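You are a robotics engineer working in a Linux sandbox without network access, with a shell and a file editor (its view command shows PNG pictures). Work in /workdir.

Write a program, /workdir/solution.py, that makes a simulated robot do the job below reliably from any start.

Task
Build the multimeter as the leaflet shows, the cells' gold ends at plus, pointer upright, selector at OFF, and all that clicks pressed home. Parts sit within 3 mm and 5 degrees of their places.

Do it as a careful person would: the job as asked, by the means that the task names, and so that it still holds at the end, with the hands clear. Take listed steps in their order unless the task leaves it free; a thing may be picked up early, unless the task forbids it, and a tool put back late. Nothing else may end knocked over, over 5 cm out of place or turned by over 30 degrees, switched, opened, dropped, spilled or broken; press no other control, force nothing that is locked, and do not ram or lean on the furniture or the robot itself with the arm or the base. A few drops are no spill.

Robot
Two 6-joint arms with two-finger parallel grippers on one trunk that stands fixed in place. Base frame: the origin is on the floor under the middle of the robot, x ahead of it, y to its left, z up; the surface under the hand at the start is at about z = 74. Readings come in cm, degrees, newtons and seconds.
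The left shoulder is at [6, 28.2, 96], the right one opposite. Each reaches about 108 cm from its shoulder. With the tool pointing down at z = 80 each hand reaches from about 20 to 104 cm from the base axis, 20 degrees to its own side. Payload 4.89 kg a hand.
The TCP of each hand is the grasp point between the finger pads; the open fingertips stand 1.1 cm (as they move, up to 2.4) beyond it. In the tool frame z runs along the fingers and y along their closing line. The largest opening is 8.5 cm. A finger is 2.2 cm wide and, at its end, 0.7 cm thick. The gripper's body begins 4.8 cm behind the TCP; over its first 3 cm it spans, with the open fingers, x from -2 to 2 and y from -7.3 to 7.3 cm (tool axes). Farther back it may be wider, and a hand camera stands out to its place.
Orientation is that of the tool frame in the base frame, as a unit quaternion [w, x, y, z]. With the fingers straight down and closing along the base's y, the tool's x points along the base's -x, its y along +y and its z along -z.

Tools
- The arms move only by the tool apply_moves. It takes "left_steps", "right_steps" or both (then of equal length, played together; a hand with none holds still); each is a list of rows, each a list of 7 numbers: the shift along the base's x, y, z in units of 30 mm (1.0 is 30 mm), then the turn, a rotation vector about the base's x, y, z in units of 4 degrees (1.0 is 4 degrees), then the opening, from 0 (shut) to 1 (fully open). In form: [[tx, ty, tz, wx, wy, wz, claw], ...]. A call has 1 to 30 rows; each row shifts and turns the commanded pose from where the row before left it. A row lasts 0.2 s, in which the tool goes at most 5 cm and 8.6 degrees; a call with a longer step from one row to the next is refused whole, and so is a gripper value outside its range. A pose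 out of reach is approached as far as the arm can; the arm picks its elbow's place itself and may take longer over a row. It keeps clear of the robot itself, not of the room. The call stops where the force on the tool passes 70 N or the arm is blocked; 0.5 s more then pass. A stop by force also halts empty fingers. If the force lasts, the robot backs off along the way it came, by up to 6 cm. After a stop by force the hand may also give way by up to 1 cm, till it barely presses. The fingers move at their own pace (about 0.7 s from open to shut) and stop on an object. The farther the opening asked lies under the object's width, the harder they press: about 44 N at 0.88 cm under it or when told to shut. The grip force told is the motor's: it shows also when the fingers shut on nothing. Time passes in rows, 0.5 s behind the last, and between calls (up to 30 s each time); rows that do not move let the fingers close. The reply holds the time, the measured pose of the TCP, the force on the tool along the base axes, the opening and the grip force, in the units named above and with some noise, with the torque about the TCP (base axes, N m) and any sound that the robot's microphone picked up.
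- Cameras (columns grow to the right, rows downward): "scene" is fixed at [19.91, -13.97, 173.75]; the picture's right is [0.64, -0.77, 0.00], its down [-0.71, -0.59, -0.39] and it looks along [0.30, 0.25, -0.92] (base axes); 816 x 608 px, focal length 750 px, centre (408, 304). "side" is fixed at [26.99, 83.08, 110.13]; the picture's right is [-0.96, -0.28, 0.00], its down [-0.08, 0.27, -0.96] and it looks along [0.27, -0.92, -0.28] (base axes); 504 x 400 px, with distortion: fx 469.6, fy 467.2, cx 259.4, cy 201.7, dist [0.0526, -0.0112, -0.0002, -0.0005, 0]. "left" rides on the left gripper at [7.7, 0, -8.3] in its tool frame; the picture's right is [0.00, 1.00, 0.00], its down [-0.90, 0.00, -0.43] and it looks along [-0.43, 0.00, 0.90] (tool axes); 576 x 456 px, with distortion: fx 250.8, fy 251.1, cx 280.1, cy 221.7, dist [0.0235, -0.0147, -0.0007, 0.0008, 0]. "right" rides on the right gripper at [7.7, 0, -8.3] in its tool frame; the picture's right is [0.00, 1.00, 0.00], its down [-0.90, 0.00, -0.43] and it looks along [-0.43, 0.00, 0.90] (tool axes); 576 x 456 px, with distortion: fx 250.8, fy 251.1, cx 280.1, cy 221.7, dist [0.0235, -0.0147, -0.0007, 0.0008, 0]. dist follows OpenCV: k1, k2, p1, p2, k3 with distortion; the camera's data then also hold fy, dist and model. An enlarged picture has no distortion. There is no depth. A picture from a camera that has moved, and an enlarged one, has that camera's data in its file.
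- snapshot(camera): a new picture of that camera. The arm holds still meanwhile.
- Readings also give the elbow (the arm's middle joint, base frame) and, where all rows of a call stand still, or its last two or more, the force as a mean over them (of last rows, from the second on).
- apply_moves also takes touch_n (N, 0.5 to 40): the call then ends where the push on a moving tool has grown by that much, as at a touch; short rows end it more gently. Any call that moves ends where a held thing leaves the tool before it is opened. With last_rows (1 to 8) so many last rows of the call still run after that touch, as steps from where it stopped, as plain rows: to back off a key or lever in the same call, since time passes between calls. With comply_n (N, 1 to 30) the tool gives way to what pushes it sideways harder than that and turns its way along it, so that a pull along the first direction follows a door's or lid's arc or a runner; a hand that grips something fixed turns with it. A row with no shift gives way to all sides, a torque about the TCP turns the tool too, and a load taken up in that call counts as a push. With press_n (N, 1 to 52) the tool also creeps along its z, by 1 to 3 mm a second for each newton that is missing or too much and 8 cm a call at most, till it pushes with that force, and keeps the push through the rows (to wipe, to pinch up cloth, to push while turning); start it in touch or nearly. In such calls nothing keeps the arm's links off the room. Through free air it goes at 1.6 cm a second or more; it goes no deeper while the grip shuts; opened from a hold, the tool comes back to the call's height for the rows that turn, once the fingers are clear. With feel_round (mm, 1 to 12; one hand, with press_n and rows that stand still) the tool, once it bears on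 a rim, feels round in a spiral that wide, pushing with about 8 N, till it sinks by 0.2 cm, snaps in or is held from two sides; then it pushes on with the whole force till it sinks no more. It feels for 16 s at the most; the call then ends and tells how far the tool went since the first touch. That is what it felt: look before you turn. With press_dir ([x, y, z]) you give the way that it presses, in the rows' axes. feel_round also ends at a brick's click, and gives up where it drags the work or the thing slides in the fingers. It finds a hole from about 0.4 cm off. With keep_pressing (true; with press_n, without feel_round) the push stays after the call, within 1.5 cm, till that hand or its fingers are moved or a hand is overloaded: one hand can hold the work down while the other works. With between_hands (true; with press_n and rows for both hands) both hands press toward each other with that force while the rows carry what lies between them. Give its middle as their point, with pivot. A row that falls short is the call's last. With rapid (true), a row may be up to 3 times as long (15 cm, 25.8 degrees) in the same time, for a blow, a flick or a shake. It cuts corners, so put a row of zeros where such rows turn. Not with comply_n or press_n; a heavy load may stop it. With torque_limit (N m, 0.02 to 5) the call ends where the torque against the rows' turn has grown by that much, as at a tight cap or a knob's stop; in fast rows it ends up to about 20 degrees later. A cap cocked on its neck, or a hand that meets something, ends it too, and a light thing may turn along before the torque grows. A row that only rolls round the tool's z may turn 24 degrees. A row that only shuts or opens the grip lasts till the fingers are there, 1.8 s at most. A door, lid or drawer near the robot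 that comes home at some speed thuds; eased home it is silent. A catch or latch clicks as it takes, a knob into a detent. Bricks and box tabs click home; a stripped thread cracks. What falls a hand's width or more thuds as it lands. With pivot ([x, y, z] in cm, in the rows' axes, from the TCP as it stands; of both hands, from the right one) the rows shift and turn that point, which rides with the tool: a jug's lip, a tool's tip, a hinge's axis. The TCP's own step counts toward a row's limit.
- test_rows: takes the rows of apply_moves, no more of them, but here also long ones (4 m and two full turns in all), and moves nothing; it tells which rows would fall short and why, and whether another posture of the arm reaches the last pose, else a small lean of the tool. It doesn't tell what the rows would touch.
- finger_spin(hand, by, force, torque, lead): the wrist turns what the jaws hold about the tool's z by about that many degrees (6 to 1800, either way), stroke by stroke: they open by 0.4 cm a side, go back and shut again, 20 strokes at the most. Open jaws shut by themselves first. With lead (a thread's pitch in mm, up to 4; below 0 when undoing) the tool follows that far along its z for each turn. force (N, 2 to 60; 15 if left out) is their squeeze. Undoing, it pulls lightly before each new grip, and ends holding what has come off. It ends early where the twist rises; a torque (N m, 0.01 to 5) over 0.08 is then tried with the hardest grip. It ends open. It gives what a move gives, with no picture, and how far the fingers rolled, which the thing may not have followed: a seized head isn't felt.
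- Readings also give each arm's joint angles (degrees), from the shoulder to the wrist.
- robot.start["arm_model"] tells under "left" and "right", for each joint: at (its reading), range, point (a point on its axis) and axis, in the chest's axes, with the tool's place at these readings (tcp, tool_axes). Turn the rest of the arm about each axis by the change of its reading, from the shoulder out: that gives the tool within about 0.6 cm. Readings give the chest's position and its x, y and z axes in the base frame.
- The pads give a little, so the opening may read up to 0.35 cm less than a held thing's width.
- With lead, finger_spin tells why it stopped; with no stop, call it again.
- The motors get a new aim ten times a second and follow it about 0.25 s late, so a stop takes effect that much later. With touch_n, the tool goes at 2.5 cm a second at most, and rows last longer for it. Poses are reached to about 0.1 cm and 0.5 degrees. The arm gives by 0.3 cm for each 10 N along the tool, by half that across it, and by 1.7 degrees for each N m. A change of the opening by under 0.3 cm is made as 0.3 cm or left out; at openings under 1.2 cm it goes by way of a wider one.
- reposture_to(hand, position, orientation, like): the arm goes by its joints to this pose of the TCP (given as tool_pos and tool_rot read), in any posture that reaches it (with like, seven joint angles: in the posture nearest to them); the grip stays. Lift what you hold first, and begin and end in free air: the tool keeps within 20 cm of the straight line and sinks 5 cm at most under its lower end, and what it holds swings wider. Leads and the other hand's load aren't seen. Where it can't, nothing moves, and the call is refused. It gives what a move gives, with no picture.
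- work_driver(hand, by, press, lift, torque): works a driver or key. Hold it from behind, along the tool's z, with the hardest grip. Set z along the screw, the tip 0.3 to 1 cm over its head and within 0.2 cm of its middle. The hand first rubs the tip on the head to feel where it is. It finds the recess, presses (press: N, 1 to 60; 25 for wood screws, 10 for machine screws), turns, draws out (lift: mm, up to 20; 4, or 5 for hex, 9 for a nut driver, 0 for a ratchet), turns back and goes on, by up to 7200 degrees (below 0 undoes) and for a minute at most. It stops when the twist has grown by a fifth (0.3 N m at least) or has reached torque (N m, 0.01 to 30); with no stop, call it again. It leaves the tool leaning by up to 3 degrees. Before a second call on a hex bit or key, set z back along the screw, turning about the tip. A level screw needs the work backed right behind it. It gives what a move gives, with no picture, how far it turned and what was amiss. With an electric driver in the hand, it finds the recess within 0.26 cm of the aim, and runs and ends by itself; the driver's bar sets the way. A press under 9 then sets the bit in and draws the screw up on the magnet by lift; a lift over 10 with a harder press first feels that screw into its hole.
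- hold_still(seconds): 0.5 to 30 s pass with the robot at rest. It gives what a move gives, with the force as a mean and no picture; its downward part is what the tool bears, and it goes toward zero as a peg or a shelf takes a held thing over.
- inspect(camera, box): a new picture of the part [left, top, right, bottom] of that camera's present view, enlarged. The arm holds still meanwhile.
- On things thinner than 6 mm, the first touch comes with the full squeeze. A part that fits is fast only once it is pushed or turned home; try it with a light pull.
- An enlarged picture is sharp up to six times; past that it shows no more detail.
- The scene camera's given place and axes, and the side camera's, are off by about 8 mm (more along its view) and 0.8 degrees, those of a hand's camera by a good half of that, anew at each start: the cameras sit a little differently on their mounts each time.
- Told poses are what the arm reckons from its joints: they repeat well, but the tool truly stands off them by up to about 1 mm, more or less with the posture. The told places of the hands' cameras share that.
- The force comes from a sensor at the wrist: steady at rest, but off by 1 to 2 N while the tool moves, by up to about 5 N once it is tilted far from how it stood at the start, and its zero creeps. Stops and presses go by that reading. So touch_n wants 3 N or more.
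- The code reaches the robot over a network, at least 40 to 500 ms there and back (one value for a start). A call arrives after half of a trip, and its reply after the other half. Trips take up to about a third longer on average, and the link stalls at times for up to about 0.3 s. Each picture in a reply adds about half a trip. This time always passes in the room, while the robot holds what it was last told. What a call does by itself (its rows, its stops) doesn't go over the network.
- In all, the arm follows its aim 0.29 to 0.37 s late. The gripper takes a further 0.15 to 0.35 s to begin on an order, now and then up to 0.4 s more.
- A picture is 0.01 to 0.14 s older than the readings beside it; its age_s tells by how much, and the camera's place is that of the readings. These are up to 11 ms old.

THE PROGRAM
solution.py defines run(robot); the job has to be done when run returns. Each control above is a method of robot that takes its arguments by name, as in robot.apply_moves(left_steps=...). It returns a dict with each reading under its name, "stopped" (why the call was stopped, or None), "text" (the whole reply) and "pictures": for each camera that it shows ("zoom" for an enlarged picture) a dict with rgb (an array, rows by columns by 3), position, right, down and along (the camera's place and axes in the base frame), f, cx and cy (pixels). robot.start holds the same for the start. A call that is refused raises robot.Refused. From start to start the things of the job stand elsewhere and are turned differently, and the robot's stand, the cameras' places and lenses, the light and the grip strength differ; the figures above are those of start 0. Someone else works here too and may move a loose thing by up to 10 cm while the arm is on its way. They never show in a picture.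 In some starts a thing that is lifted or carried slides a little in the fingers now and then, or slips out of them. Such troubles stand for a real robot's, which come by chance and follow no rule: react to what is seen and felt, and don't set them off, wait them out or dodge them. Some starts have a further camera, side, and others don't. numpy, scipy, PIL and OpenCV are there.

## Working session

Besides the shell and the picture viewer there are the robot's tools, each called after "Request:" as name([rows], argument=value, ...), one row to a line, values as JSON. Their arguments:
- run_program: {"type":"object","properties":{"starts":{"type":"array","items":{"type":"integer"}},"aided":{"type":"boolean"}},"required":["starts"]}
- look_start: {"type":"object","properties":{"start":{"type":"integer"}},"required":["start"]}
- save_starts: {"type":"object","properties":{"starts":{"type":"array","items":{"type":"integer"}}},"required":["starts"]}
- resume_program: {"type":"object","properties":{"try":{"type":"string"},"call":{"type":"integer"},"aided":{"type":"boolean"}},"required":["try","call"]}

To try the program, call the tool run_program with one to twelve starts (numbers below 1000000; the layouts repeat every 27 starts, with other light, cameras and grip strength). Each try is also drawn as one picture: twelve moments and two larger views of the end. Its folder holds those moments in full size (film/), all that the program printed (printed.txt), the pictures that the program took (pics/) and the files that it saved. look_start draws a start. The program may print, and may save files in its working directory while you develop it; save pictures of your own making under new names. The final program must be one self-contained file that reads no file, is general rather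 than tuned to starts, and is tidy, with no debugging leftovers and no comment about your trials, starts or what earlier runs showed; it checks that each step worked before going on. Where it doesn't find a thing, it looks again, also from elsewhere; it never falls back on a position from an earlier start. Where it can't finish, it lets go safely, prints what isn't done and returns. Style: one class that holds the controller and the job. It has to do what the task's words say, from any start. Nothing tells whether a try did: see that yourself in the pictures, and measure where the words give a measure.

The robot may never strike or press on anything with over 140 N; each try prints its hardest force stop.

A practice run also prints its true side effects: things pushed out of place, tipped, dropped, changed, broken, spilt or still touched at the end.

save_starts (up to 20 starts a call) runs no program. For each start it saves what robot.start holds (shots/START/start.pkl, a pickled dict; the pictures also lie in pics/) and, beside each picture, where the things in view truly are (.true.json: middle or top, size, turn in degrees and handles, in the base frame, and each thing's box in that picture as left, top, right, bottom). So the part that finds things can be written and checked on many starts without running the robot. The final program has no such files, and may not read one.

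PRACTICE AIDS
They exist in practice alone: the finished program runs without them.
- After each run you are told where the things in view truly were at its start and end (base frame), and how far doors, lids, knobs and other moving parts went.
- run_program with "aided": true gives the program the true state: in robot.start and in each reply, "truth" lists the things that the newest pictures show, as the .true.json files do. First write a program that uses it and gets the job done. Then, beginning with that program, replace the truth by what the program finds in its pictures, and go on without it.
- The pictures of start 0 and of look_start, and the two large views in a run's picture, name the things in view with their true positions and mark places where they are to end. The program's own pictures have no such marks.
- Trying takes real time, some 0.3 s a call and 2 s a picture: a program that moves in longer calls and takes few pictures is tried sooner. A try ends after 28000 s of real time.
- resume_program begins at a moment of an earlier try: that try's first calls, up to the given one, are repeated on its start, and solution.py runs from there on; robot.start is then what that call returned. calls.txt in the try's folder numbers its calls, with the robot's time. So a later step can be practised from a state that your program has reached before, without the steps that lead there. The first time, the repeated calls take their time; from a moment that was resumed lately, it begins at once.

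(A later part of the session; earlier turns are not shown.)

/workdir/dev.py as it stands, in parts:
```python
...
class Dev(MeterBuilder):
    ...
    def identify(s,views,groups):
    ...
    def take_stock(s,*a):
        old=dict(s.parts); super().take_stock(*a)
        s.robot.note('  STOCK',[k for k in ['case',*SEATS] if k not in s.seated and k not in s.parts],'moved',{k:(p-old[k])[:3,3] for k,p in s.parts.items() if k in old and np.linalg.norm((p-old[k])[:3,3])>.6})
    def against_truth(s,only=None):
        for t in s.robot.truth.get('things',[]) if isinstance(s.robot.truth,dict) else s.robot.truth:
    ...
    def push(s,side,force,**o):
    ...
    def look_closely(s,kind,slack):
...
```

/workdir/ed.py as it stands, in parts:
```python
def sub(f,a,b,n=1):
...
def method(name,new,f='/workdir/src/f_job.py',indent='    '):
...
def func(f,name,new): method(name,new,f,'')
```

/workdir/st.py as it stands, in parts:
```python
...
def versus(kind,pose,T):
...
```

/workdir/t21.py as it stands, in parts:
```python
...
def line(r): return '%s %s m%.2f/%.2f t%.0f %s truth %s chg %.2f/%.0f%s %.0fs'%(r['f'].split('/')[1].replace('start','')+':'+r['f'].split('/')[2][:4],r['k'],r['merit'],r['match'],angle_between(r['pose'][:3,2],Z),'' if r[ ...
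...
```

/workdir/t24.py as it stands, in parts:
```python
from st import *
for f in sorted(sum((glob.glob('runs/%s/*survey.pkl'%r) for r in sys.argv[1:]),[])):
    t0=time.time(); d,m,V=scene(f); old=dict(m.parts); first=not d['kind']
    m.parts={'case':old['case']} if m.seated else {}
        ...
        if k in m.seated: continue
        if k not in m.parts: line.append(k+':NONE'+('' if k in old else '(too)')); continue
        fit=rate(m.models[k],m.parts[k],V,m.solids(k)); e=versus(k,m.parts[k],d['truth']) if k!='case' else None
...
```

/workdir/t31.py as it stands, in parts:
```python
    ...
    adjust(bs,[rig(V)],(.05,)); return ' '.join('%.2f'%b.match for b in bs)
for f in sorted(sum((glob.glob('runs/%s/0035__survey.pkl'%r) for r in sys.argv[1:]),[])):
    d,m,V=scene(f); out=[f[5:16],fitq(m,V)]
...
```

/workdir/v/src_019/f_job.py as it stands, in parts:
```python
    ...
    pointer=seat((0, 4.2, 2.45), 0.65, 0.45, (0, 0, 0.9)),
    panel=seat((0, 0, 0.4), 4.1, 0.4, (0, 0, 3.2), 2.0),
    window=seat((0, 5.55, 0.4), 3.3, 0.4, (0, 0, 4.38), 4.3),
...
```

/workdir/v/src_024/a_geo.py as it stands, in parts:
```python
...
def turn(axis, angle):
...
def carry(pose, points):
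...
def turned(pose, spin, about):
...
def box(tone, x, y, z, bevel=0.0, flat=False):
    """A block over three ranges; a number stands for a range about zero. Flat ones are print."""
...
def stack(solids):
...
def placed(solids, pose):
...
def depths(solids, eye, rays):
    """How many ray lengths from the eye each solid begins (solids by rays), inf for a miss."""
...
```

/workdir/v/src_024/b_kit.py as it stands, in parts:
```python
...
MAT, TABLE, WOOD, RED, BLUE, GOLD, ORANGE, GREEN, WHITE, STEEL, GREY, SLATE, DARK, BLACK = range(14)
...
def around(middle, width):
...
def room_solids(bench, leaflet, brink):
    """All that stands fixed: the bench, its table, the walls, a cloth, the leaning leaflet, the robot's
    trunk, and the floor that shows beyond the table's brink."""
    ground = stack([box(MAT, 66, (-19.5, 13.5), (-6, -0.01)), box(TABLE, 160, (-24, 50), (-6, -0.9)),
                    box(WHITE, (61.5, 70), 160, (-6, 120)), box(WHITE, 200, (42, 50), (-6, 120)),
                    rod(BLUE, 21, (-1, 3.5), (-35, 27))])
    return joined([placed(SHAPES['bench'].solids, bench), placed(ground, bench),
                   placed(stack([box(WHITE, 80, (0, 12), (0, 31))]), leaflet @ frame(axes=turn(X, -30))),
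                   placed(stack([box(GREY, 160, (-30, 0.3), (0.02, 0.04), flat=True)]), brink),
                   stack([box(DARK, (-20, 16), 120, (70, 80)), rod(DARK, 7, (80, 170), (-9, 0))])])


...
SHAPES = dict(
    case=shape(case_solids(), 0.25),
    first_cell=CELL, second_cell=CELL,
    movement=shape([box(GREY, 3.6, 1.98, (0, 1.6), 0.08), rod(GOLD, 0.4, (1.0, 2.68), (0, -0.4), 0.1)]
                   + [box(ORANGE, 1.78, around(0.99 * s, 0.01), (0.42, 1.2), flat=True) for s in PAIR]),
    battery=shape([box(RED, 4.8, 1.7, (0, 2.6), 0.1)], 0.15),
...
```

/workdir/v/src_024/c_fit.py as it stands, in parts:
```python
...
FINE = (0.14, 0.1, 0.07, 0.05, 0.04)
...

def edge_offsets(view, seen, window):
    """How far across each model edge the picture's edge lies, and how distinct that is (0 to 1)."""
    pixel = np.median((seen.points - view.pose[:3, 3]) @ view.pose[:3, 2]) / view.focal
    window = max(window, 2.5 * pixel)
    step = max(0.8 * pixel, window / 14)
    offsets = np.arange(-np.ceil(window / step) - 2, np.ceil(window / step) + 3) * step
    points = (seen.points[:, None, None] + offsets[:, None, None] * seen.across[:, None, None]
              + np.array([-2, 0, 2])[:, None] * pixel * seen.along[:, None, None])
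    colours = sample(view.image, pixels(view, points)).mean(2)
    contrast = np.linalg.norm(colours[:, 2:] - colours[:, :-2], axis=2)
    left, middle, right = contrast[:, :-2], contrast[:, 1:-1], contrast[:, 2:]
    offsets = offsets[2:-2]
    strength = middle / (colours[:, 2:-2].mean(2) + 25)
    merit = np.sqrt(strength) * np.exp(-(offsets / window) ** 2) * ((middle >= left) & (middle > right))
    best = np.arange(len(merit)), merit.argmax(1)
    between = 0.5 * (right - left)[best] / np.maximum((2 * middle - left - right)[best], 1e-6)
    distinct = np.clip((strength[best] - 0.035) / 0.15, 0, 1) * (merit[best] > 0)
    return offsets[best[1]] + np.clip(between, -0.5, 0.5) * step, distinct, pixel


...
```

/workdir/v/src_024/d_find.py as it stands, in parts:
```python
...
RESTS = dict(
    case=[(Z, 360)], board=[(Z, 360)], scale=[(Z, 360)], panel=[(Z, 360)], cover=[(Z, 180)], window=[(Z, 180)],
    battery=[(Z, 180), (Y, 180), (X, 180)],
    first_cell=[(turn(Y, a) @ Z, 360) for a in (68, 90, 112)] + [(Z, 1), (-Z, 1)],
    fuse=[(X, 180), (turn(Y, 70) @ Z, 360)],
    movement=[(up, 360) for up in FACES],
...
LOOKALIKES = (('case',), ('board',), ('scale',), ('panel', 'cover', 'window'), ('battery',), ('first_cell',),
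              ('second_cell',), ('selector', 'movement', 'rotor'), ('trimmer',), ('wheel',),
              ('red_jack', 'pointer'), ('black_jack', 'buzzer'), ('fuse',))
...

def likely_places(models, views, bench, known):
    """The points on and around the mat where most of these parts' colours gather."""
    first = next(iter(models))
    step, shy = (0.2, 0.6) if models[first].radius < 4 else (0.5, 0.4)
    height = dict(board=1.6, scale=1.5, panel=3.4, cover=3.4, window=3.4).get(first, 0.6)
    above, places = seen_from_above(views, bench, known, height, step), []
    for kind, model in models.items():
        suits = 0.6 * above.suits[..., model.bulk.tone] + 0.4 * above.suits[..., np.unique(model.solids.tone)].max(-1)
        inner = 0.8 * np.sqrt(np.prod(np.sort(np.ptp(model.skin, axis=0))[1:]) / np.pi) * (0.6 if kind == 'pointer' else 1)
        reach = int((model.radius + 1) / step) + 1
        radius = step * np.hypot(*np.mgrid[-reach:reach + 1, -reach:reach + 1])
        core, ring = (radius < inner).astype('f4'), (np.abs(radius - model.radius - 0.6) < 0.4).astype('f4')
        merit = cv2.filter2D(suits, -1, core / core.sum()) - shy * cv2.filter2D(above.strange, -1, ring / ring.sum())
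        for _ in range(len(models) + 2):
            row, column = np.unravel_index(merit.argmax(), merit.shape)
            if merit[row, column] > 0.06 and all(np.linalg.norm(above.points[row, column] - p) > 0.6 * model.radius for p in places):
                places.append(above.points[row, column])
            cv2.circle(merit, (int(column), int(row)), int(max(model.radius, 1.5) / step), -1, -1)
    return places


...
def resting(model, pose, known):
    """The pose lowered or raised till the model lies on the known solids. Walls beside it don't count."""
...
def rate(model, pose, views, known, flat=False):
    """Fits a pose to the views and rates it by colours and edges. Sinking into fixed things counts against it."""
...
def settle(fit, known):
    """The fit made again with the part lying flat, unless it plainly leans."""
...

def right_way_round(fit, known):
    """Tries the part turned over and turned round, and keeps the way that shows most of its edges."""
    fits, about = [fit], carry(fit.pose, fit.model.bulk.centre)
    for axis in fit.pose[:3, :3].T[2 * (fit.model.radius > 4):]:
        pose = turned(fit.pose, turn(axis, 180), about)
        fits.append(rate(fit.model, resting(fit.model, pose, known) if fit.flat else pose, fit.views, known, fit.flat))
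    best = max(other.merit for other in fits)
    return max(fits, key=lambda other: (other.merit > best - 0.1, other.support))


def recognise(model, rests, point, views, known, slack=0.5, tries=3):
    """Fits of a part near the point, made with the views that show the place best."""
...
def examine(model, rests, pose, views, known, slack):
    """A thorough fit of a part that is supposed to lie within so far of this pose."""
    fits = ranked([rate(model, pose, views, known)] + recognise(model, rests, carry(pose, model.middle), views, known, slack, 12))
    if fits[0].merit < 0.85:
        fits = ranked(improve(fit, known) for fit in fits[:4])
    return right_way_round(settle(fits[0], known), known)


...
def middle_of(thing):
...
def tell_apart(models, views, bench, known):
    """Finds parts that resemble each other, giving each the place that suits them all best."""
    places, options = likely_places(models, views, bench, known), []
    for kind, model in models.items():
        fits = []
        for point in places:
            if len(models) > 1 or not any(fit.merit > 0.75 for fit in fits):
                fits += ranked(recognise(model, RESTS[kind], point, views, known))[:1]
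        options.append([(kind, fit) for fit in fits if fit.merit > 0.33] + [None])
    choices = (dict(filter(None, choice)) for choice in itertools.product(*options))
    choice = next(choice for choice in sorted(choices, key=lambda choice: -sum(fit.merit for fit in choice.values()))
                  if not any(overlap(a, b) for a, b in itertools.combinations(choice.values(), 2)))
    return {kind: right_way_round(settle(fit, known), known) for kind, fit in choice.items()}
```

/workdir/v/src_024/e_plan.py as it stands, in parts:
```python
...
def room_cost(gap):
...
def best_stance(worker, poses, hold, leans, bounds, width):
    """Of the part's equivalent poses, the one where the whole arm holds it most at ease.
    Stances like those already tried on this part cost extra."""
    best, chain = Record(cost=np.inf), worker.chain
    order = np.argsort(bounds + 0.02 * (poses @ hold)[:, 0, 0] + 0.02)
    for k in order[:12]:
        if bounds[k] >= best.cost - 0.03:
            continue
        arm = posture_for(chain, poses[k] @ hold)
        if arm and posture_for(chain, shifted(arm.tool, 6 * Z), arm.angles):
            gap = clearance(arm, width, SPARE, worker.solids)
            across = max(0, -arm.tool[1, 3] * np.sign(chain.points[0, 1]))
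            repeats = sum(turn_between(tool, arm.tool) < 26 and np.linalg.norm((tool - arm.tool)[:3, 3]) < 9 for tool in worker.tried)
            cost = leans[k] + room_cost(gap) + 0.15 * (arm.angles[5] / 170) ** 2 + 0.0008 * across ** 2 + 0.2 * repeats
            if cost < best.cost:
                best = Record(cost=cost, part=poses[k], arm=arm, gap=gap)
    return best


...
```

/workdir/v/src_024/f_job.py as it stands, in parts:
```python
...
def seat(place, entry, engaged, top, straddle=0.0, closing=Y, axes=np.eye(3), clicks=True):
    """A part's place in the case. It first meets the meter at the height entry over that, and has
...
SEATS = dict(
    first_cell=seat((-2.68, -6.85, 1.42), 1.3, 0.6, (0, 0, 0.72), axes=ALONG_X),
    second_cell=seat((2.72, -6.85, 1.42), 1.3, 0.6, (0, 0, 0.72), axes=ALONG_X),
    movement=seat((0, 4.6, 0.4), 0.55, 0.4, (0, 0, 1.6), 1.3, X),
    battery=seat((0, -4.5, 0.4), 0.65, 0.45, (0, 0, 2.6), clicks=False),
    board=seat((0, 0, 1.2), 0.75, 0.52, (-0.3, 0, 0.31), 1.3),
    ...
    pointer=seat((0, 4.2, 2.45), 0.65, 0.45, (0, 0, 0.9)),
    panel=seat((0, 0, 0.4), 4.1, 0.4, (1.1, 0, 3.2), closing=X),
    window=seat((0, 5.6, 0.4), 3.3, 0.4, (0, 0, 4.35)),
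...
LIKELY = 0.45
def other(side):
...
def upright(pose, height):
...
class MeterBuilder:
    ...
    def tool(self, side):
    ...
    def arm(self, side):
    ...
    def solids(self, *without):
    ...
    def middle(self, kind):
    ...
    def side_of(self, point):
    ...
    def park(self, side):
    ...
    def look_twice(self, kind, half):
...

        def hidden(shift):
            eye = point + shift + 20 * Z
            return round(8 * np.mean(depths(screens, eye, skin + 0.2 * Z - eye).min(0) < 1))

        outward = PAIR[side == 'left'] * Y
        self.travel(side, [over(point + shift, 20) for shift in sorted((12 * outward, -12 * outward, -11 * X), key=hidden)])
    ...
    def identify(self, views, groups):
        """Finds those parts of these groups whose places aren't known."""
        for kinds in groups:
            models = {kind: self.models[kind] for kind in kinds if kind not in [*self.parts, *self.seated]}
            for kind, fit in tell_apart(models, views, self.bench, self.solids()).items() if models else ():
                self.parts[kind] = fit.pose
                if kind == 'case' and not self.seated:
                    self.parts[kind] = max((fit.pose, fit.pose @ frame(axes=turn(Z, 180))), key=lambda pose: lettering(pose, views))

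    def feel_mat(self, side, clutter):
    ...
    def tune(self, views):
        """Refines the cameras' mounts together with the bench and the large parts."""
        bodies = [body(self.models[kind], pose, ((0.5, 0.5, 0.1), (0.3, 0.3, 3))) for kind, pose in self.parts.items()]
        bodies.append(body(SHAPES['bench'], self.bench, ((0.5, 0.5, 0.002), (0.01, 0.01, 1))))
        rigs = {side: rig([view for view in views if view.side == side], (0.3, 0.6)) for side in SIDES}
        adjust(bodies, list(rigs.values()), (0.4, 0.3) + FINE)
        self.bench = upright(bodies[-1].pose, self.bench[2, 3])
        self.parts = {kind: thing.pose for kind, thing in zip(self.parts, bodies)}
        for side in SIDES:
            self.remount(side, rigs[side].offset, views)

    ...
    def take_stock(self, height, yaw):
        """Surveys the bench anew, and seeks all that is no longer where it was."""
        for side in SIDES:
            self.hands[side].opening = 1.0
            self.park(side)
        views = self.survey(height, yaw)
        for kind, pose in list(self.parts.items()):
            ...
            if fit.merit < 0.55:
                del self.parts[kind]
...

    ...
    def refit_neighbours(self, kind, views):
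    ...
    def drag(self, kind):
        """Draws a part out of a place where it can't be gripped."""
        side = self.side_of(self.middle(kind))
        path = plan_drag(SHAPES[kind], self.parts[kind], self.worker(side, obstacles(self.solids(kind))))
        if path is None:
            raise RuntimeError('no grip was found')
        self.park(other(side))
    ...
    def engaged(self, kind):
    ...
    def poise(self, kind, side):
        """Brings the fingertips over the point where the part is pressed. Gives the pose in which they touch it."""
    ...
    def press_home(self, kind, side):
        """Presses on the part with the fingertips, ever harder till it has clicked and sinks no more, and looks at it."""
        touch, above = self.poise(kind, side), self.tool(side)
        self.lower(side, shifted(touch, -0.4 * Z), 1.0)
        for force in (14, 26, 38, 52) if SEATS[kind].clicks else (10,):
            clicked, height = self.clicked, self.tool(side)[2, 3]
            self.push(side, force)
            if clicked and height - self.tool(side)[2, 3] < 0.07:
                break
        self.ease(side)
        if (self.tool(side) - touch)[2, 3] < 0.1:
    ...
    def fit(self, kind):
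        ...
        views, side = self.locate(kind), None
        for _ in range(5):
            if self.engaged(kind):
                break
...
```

View /workdir/runs/024_start15/film.png

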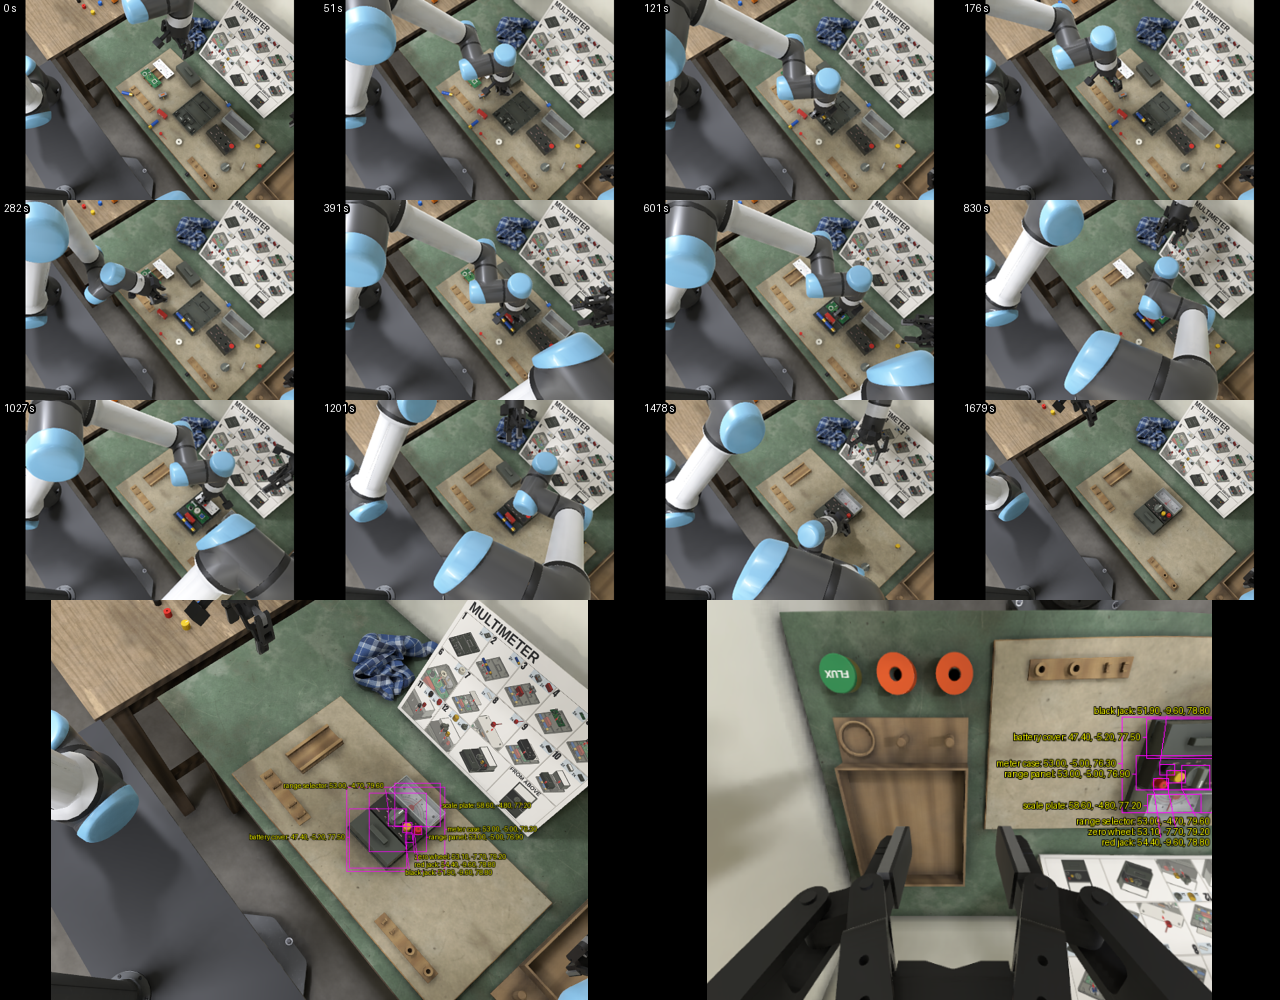

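```bash
cd /workdir; cat > e4.py <<'EOF'
from ed import *
sub('b',"placed(stack([box(GREY, 160, (-30, 0.3), (0.02, 0.04), flat=True)]), brink),",
"placed(stack([box(GREY, 160, (-30, 0.3), around(bench[2, 3] - brink[2, 3] - 0.87, 0.02), flat=True)]), brink),")
sub('c',"edge_offsets(view, seen, window)\n                    row","edge_offsets(view, seen, window if k < len(bodies) else min(window, 0.15))\n                    row")
sub('f',"(0.4, 0.3) + FINE)\n        self.bench = upright(bodies","(0.8, 0.6, 0.5, 0.4, 0.3, 0.2) + FINE)\n        self.bench = upright(bodies")
sub('f',"panel=seat((0, 0, 0.4), 4.1, 0.4, (1.1, 0, 3.2), closing=X),","panel=seat((0, 0, 0.4), 4.1, 0.4, (0, 0, 3.2), 2.0),")
sub('f','''ever harder till it has clicked and sinks no more, and looks at it."""''','''ever harder till it has clicked, and looks at it."""''')
sub('f',"""        for force in (14, 26, 38, 52) if SEATS[kind].clicks else (10,):
            clicked, height = self.clicked, self.tool(side)[2, 3]
            self.push(side, force)
            if clicked and height - self.tool(side)[2, 3] < 0.07:
                break
""","""        for force in (16, 25, 33, 40, 46, 52) if SEATS[kind].clicks else (10,):
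            self.push(side, force)
            if self.clicked:
                break
""")
sub('f',"""        side = self.side_of(self.middle(kind))
        self.poise(kind, side)
""","""        side = self.side_of(self.middle(kind))
        self.park(other(side))
        self.poise(kind, side)
""")
sub('e',"""            cost = leans[k] + room_cost(gap) + 0.15 * (arm.angles[5] / 170) ** 2 + 0.0008 * across ** 2 + 0.2 * repeats
""","""            strain = 0.15 * (arm.angles[5] / 170) ** 2 + 0.0008 * across ** 2 + (across / 26) ** 6
            cost = leans[k] + room_cost(gap) + strain + 0.2 * repeats
""")
func('d','right_way_round','''
def right_way_round(fit, known, expected):
    """Tries the part turned over and turned round, and keeps the way that shows most of its edges.
    Where the pictures can't tell, it stays the way up that was expected."""
    fits, about = [fit], carry(fit.pose, fit.model.bulk.centre)
    for axis in fit.pose[:3, :3].T[2 * (fit.model.radius > 4):]:
        pose = turned(fit.pose, turn(axis, 180), about)
        fits.append(rate(fit.model, resting(fit.model, pose, known) if fit.flat else pose, fit.views, known, fit.flat))
    best = max(other.merit for other in fits)
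    return max(fits, key=lambda other: (other.merit > best - 0.1, other.support + 6 * other.pose[:3, 2] @ expected[:3, 2]))
''')
sub('d',"return right_way_round(settle(fits[0], known), known)","return right_way_round(settle(fits[0], known), known, pose)")
sub('d',"{kind: right_way_round(settle(fit, known), known) for","{kind: right_way_round(settle(fit, known), known, fit.pose) for")
sub('f',"""        def hidden(shift):
            eye = point + shift + 20 * Z
            return round(8 * np.mean(depths(screens, eye, skin + 0.2 * Z - eye).min(0) < 1))
""","""        def hidden(shift):
            eye = point + shift + 20 * Z
            end_on = abs(shift @ self.parts[kind][:3, 2]) > 7.5
            return round(8 * np.mean(depths(screens, eye, skin + 0.2 * Z - eye).min(0) < 1)), not end_on
""")
sub('d',"def likely_places(models, views, bench, known):","def likely_places(models, views, bench, known, count):")
sub('d',"        for _ in range(len(models) + 2):","        for _ in range(count):")
sub('d',"likely_places(models, views, bench, known), []","likely_places(models, views, bench, known, len(models) + 3), []")
s=open('src/d_find.py').read()
open('src/d_find.py','w').write(s+'''

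def leads(kind, views, bench, known):
    """Poses at the few places where the views hint at a part, the likeliest first."""
    model, found = SHAPES[kind], []
    for fit in ranked(fit for point in likely_places({kind: model}, views, bench, known, 7)
                      for fit in recognise(model, RESTS[kind], point, views, known)):
        if all(np.linalg.norm(middle_of(fit) - middle_of(other)) > 3 for other in found):
            found.append(fit)
    return [fit.pose for fit in found[:3]]
''')
sub('f','''and seeks all that is no longer where it was."""''','''and seeks all that is no longer where it was. Gives the pictures."""''')
sub('f',"""                self.parts[kind] = fit.pose
        self.identify(views, LOOKALIKES)
""","""                self.parts[kind] = fit.pose
        self.identify(views, LOOKALIKES)
        return views
""")
method('locate','''
    def confirm(self, kind, pose, needed):
        """Close pictures that show a part at or near this pose, with so good a match. If there are none,
        its place counts as unknown."""
        self.parts[kind] = pose
        for slack in (0.5, 4, 0.5):
            fit = self.look_closely(kind, slack)
            if kind not in self.parts or slack > 1 and fit.merit < LIKELY:
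                break
            if slack < 1 and fit.merit > LIKELY and fit.match > needed:
                self.refit_neighbours(kind, fit.views)
                return fit.views
        self.parts.pop(kind, None)
        return None

    def locate(self, kind):
        """Makes sure of a part's pose, searching ever more widely for it. Gives close pictures of it."""
        former = [self.parts[kind]] if kind in self.parts else []

        def candidates():
            yield from ((pose, 0.7) for pose in former)
            for height, yaw, needed in ((33, 75, 0.6), (40, 105, 0.5)):
                survey = self.take_stock(height, yaw)
                if kind in self.parts:
                    yield self.parts[kind], needed
                yield from ((pose, needed) for pose in former + leads(kind, survey, self.bench, self.solids(kind)))

        for pose, needed in candidates():
            views = 'case' in self.parts and self.confirm(kind, pose, needed)
            if views:
                return views
        raise RuntimeError('the part was not found')
''')
sub('f',"        for _ in range(5):\n            if self.engaged(kind):","        for _ in range(6):\n            if self.engaged(kind):")
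sub('dev.py',"old=dict(s.parts); super().take_stock(*a)","old=dict(s.parts); V=super().take_stock(*a)")
sub('dev.py',"np.linalg.norm((p-old[k])[:3,3])>.6})\n","np.linalg.norm((p-old[k])[:3,3])>.6}); return V\n")
sub('t3.py',"likely","likely",0)
sub('t24.py',"first=not d['kind']","first=not d['kind']")
sub('t24.py',"        if k not in m.parts: line.append(k+':NONE'+('' if k in old else '(too)')); continue","        if k not in m.parts: line.append(k+':NONE'+('' if k in old else '(too)')+str([round(versus(k,p,d['truth'])[0],1) for p in leads(k,V,m.bench,m.solids()) if versus(k,p,d['truth'])])); continue")
sub('t24.py',"'runs/%s/*survey.pkl'%r","'runs/%s/0035__survey.pkl'%r")
EOF
python3 e4.py; ./build.sh dev; export OMP_NUM_THREADS=1; python3 t24.py 024_start{1,2,5,6,7,11} 022_start21 > v/o1 2>&1 & python3 t24.py 024_start{14,15,16,17,18,20} 022_start12 > v/o2 2>&1; wait; cat v/o1 v/o2; cat t21.py
```

```text
start21/0035_ 35s 
start1/0035_ 31s trimmer:m0.50/0.53 e0.3 t11 | window:m0.93/0.98 mv0.8 | cover:m0.87/0.82 e0.4 t0
start11/0035_ 33s 
start2/0035_ 37s 
start5/0035_ 43s 
start6/0035_ 46s second_cell:m0.58/0.65 e0.4 t0 | trimmer:NONE(too)[np.float64(0.2)]
start7/0035_ 40s buzzer:m0.68/0.56 e0.4 t47
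start12/0035_ 35s red_jack:m0.43/0.96 e0.1 t0 mv18.3
start14/0035_ 34s fuse:NONE(too)[np.float64(0.6), np.float64(17.2)] | rotor:m0.45/0.72 e0.2 t0
start15/0035_ 33s buzzer:m0.62/0.62 e1.0 t0
start16/0035_ 39s fuse:m0.52/0.66 e0.0 t0 | selector:m0.72/0.65 e0.2 t180
start17/0035_ 41s first_cell:m0.85/0.89 e1.0 t20 | red_jack:m0.51/0.85 e0.1 t0
start18/0035_ 36s 
start20/0035_ 41s cover:m0.82/0.81 e0.4 t0
from st import *
def one(f):
    d,m,V=scene(f); k=d['kind']; t0=time.time(); known=m.solids(k)
    fit=examine(SHAPES[k],RESTS[k],d['old'],V,known,d['slack']); v=versus(k,fit.pose,d['truth']); old=d['parts'][k]
    ch=np.linalg.norm(middle_of(fit)-carry(old,fit.model.middle)); rot=min(turn_between(fit.pose@s,old) for s in symmetries(k))
    return dict(f=f,k=k,merit=fit.merit,match=fit.match,flat=fit.flat,v=v,ch=ch,rot=rot,t=time.time()-t0,pose=fit.pose,had=not np.allclose(old,d['old']))
def line(r): return '%s %s m%.2f/%.2f t%.0f %s truth %s chg %.2f/%.0f%s %.0fs'%(r['f'].split('/')[1].replace('start','')+':'+r['f'].split('/')[2][:4],r['k'],r['merit'],r['match'],angle_between(r['pose'][:3,2],Z),'' if r['flat'] else 'L','%.2f/%.0f'%r['v'] if r['v'] else '-',r['ch'],r['rot'],'' if r['had'] else ' wasNOT',r['t'])
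def files(args):
    fs=[]
    for a in args:
        r,n=a.split(':'); run,s=r.split('_') if '_' in r else ('022',r); fs+=sorted(glob.glob('runs/%s_start%s/%s_*close.pkl'%(run,s,'*' if n=='*' else '%04d'%int(n) if n.isdigit() else '*_'+n)))or sorted(glob.glob('runs/%s_start%s/*_%s_close.pkl'%(run,s,n)))
    return fs
if __name__=='__main__':
    import multiprocessing as mp
    fs=files(sys.argv[1:])
    for r in {f.split('/')[1] for f in fs}: brink_of(r)
    R=mp.Pool(2).map(one,fs,1); pickle.dump(R,open('v/t21.pkl','wb'))
    for r in R:
        if len(R)<30 or r['merit']<.6 or r['v'] and (r['v'][0]>.3 or r['v'][1]>8) or not r['v'] and (r['ch']>.2 or r['rot']>10): print(line(r))
    print(len(R),'mean t',np.mean([r['t'] for r in R]))
    if len(R)<=10:
        grid([draw(v,[(SHAPES[r['k']],r['pose'])]) for r in R for v in scene(r['f'])[2]],4,size=(432,340))
```

```bash
cd /workdir; export OMP_NUM_THREADS=1; python3 t21.py 024_{1,2,5,6,7,11,14,15,16,17,18,20}:'*' | cut -c1-110; python3 t21.py 024_7:buzzer
```

```text
024_6:0096 second_cell m0.86/0.97 t77 L truth 0.06/13 chg 0.04/0 1s
024_6:0217 battery m-0.44/0.07 t90  truth 4.16/90 chg 2.71/91 wasNOT 0s
024_6:0223 battery m0.75/0.80 t13 L truth 0.33/13 chg 0.01/1 2s
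024_7:0041 first_cell m0.92/0.92 t107 L truth 0.06/17 chg 0.02/0 1s
024_7:0089 second_cell m0.86/0.96 t70 L truth 0.13/20 chg 0.00/0 1s
024_14:0173 movement m-0.06/0.27 t90  truth - chg 2.90/91 wasNOT 1s
024_15:0725 red_jack m-0.24/0.33 t90  truth 8.21/0 chg 2.22/45 wasNOT 0s
024_15:0731 red_jack m-0.26/0.30 t90  truth 9.41/0 chg 4.80/18 wasNOT 0s
024_16:0504 pointer m0.67/0.71 t90  truth - chg 2.07/102 2s
024_16:0586 panel m0.03/0.31 t0  truth 4.83/0 chg 3.78/0 wasNOT 0s
024_18:0145 movement m-0.50/0.00 t90  truth - chg 0.00/0 wasNOT 1s
024_18:0151 movement m0.08/0.44 t90  truth - chg 5.32/93 wasNOT 3s
024_20:0289 trimmer m0.54/0.64 t90  truth 0.04/0 chg 0.00/0 3s
275 mean t 1.416850103898482
024_7:0344 buzzer m0.75/0.85 t90  truth 0.07/0 chg 0.00/0 1s
024_7:0362 buzzer m0.91/0.92 t180  truth 0.07/0 chg 0.00/0 0s
024_7:0380 buzzer m0.89/0.95 t90  truth 0.07/0 chg 0.00/180 0s
024_7:0398 buzzer m0.92/0.94 t180  truth 0.07/0 chg 0.00/0 0s
024_7:0416 buzzer m0.88/0.90 t90  truth 0.05/0 chg 0.00/0 0s
024_7:0434 buzzer m0.92/0.96 t0  truth 0.06/0 chg 0.00/0 0s
024_7:0440 buzzer m0.91/0.95 t0  truth 0.06/0 chg 0.00/0 0s
7 mean t 0.5445670059749058
```

```bash
cd /workdir; ls; ls src; wc -l src/*; ls runs | tail -20
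```

```text
__pycache__
ba.py
ba2.py
build.sh
camv.py
d1.py
d2.py
d3.py
d4.py
d5.py
d6.py
d7.py
d8.py
dev.py
dims.py
e1.py
e2.py
e3.py
e4.py
ed.py
ex.py
f.sh
lib.py
m1.py
m2.py
meas.py
mm.py
mont.py
ortho.py
pf.py
pics
runs
shots
sm.sh
solution.py
src
st.py
start0
sv.py
t1.py
t10.py
t11.py
t12.py
t13.py
t14.py
t15.py
t16.py
t17.py
t18.py
t19.py
t2.py
t20.py
t21.py
t22.py
t23.py
t24.py
t25.py
t26.py
t27.py
t28.py
t29.py
t3.py
t30.py
t31.py
t32.py
t33.py
t4.py
t5.py
t6.py
t7.py
t8.py
t9.py
tab.py
v
a_geo.py
b_kit.py
c_fit.py
d_find.py
e_plan.py
f_job.py
   211 src/a_geo.py
   135 src/b_kit.py
   222 src/c_fit.py
   393 src/d_find.py
   271 src/e_plan.py
   764 src/f_job.py
  1996 total
022_start21
022_start22
022_start23
022_start3
022_start4
022_start8
022_start9
023_start6
024_start1
024_start11
024_start14
024_start15
024_start16
024_start17
024_start18
024_start2
024_start20
024_start5
024_start6
024_start7
```

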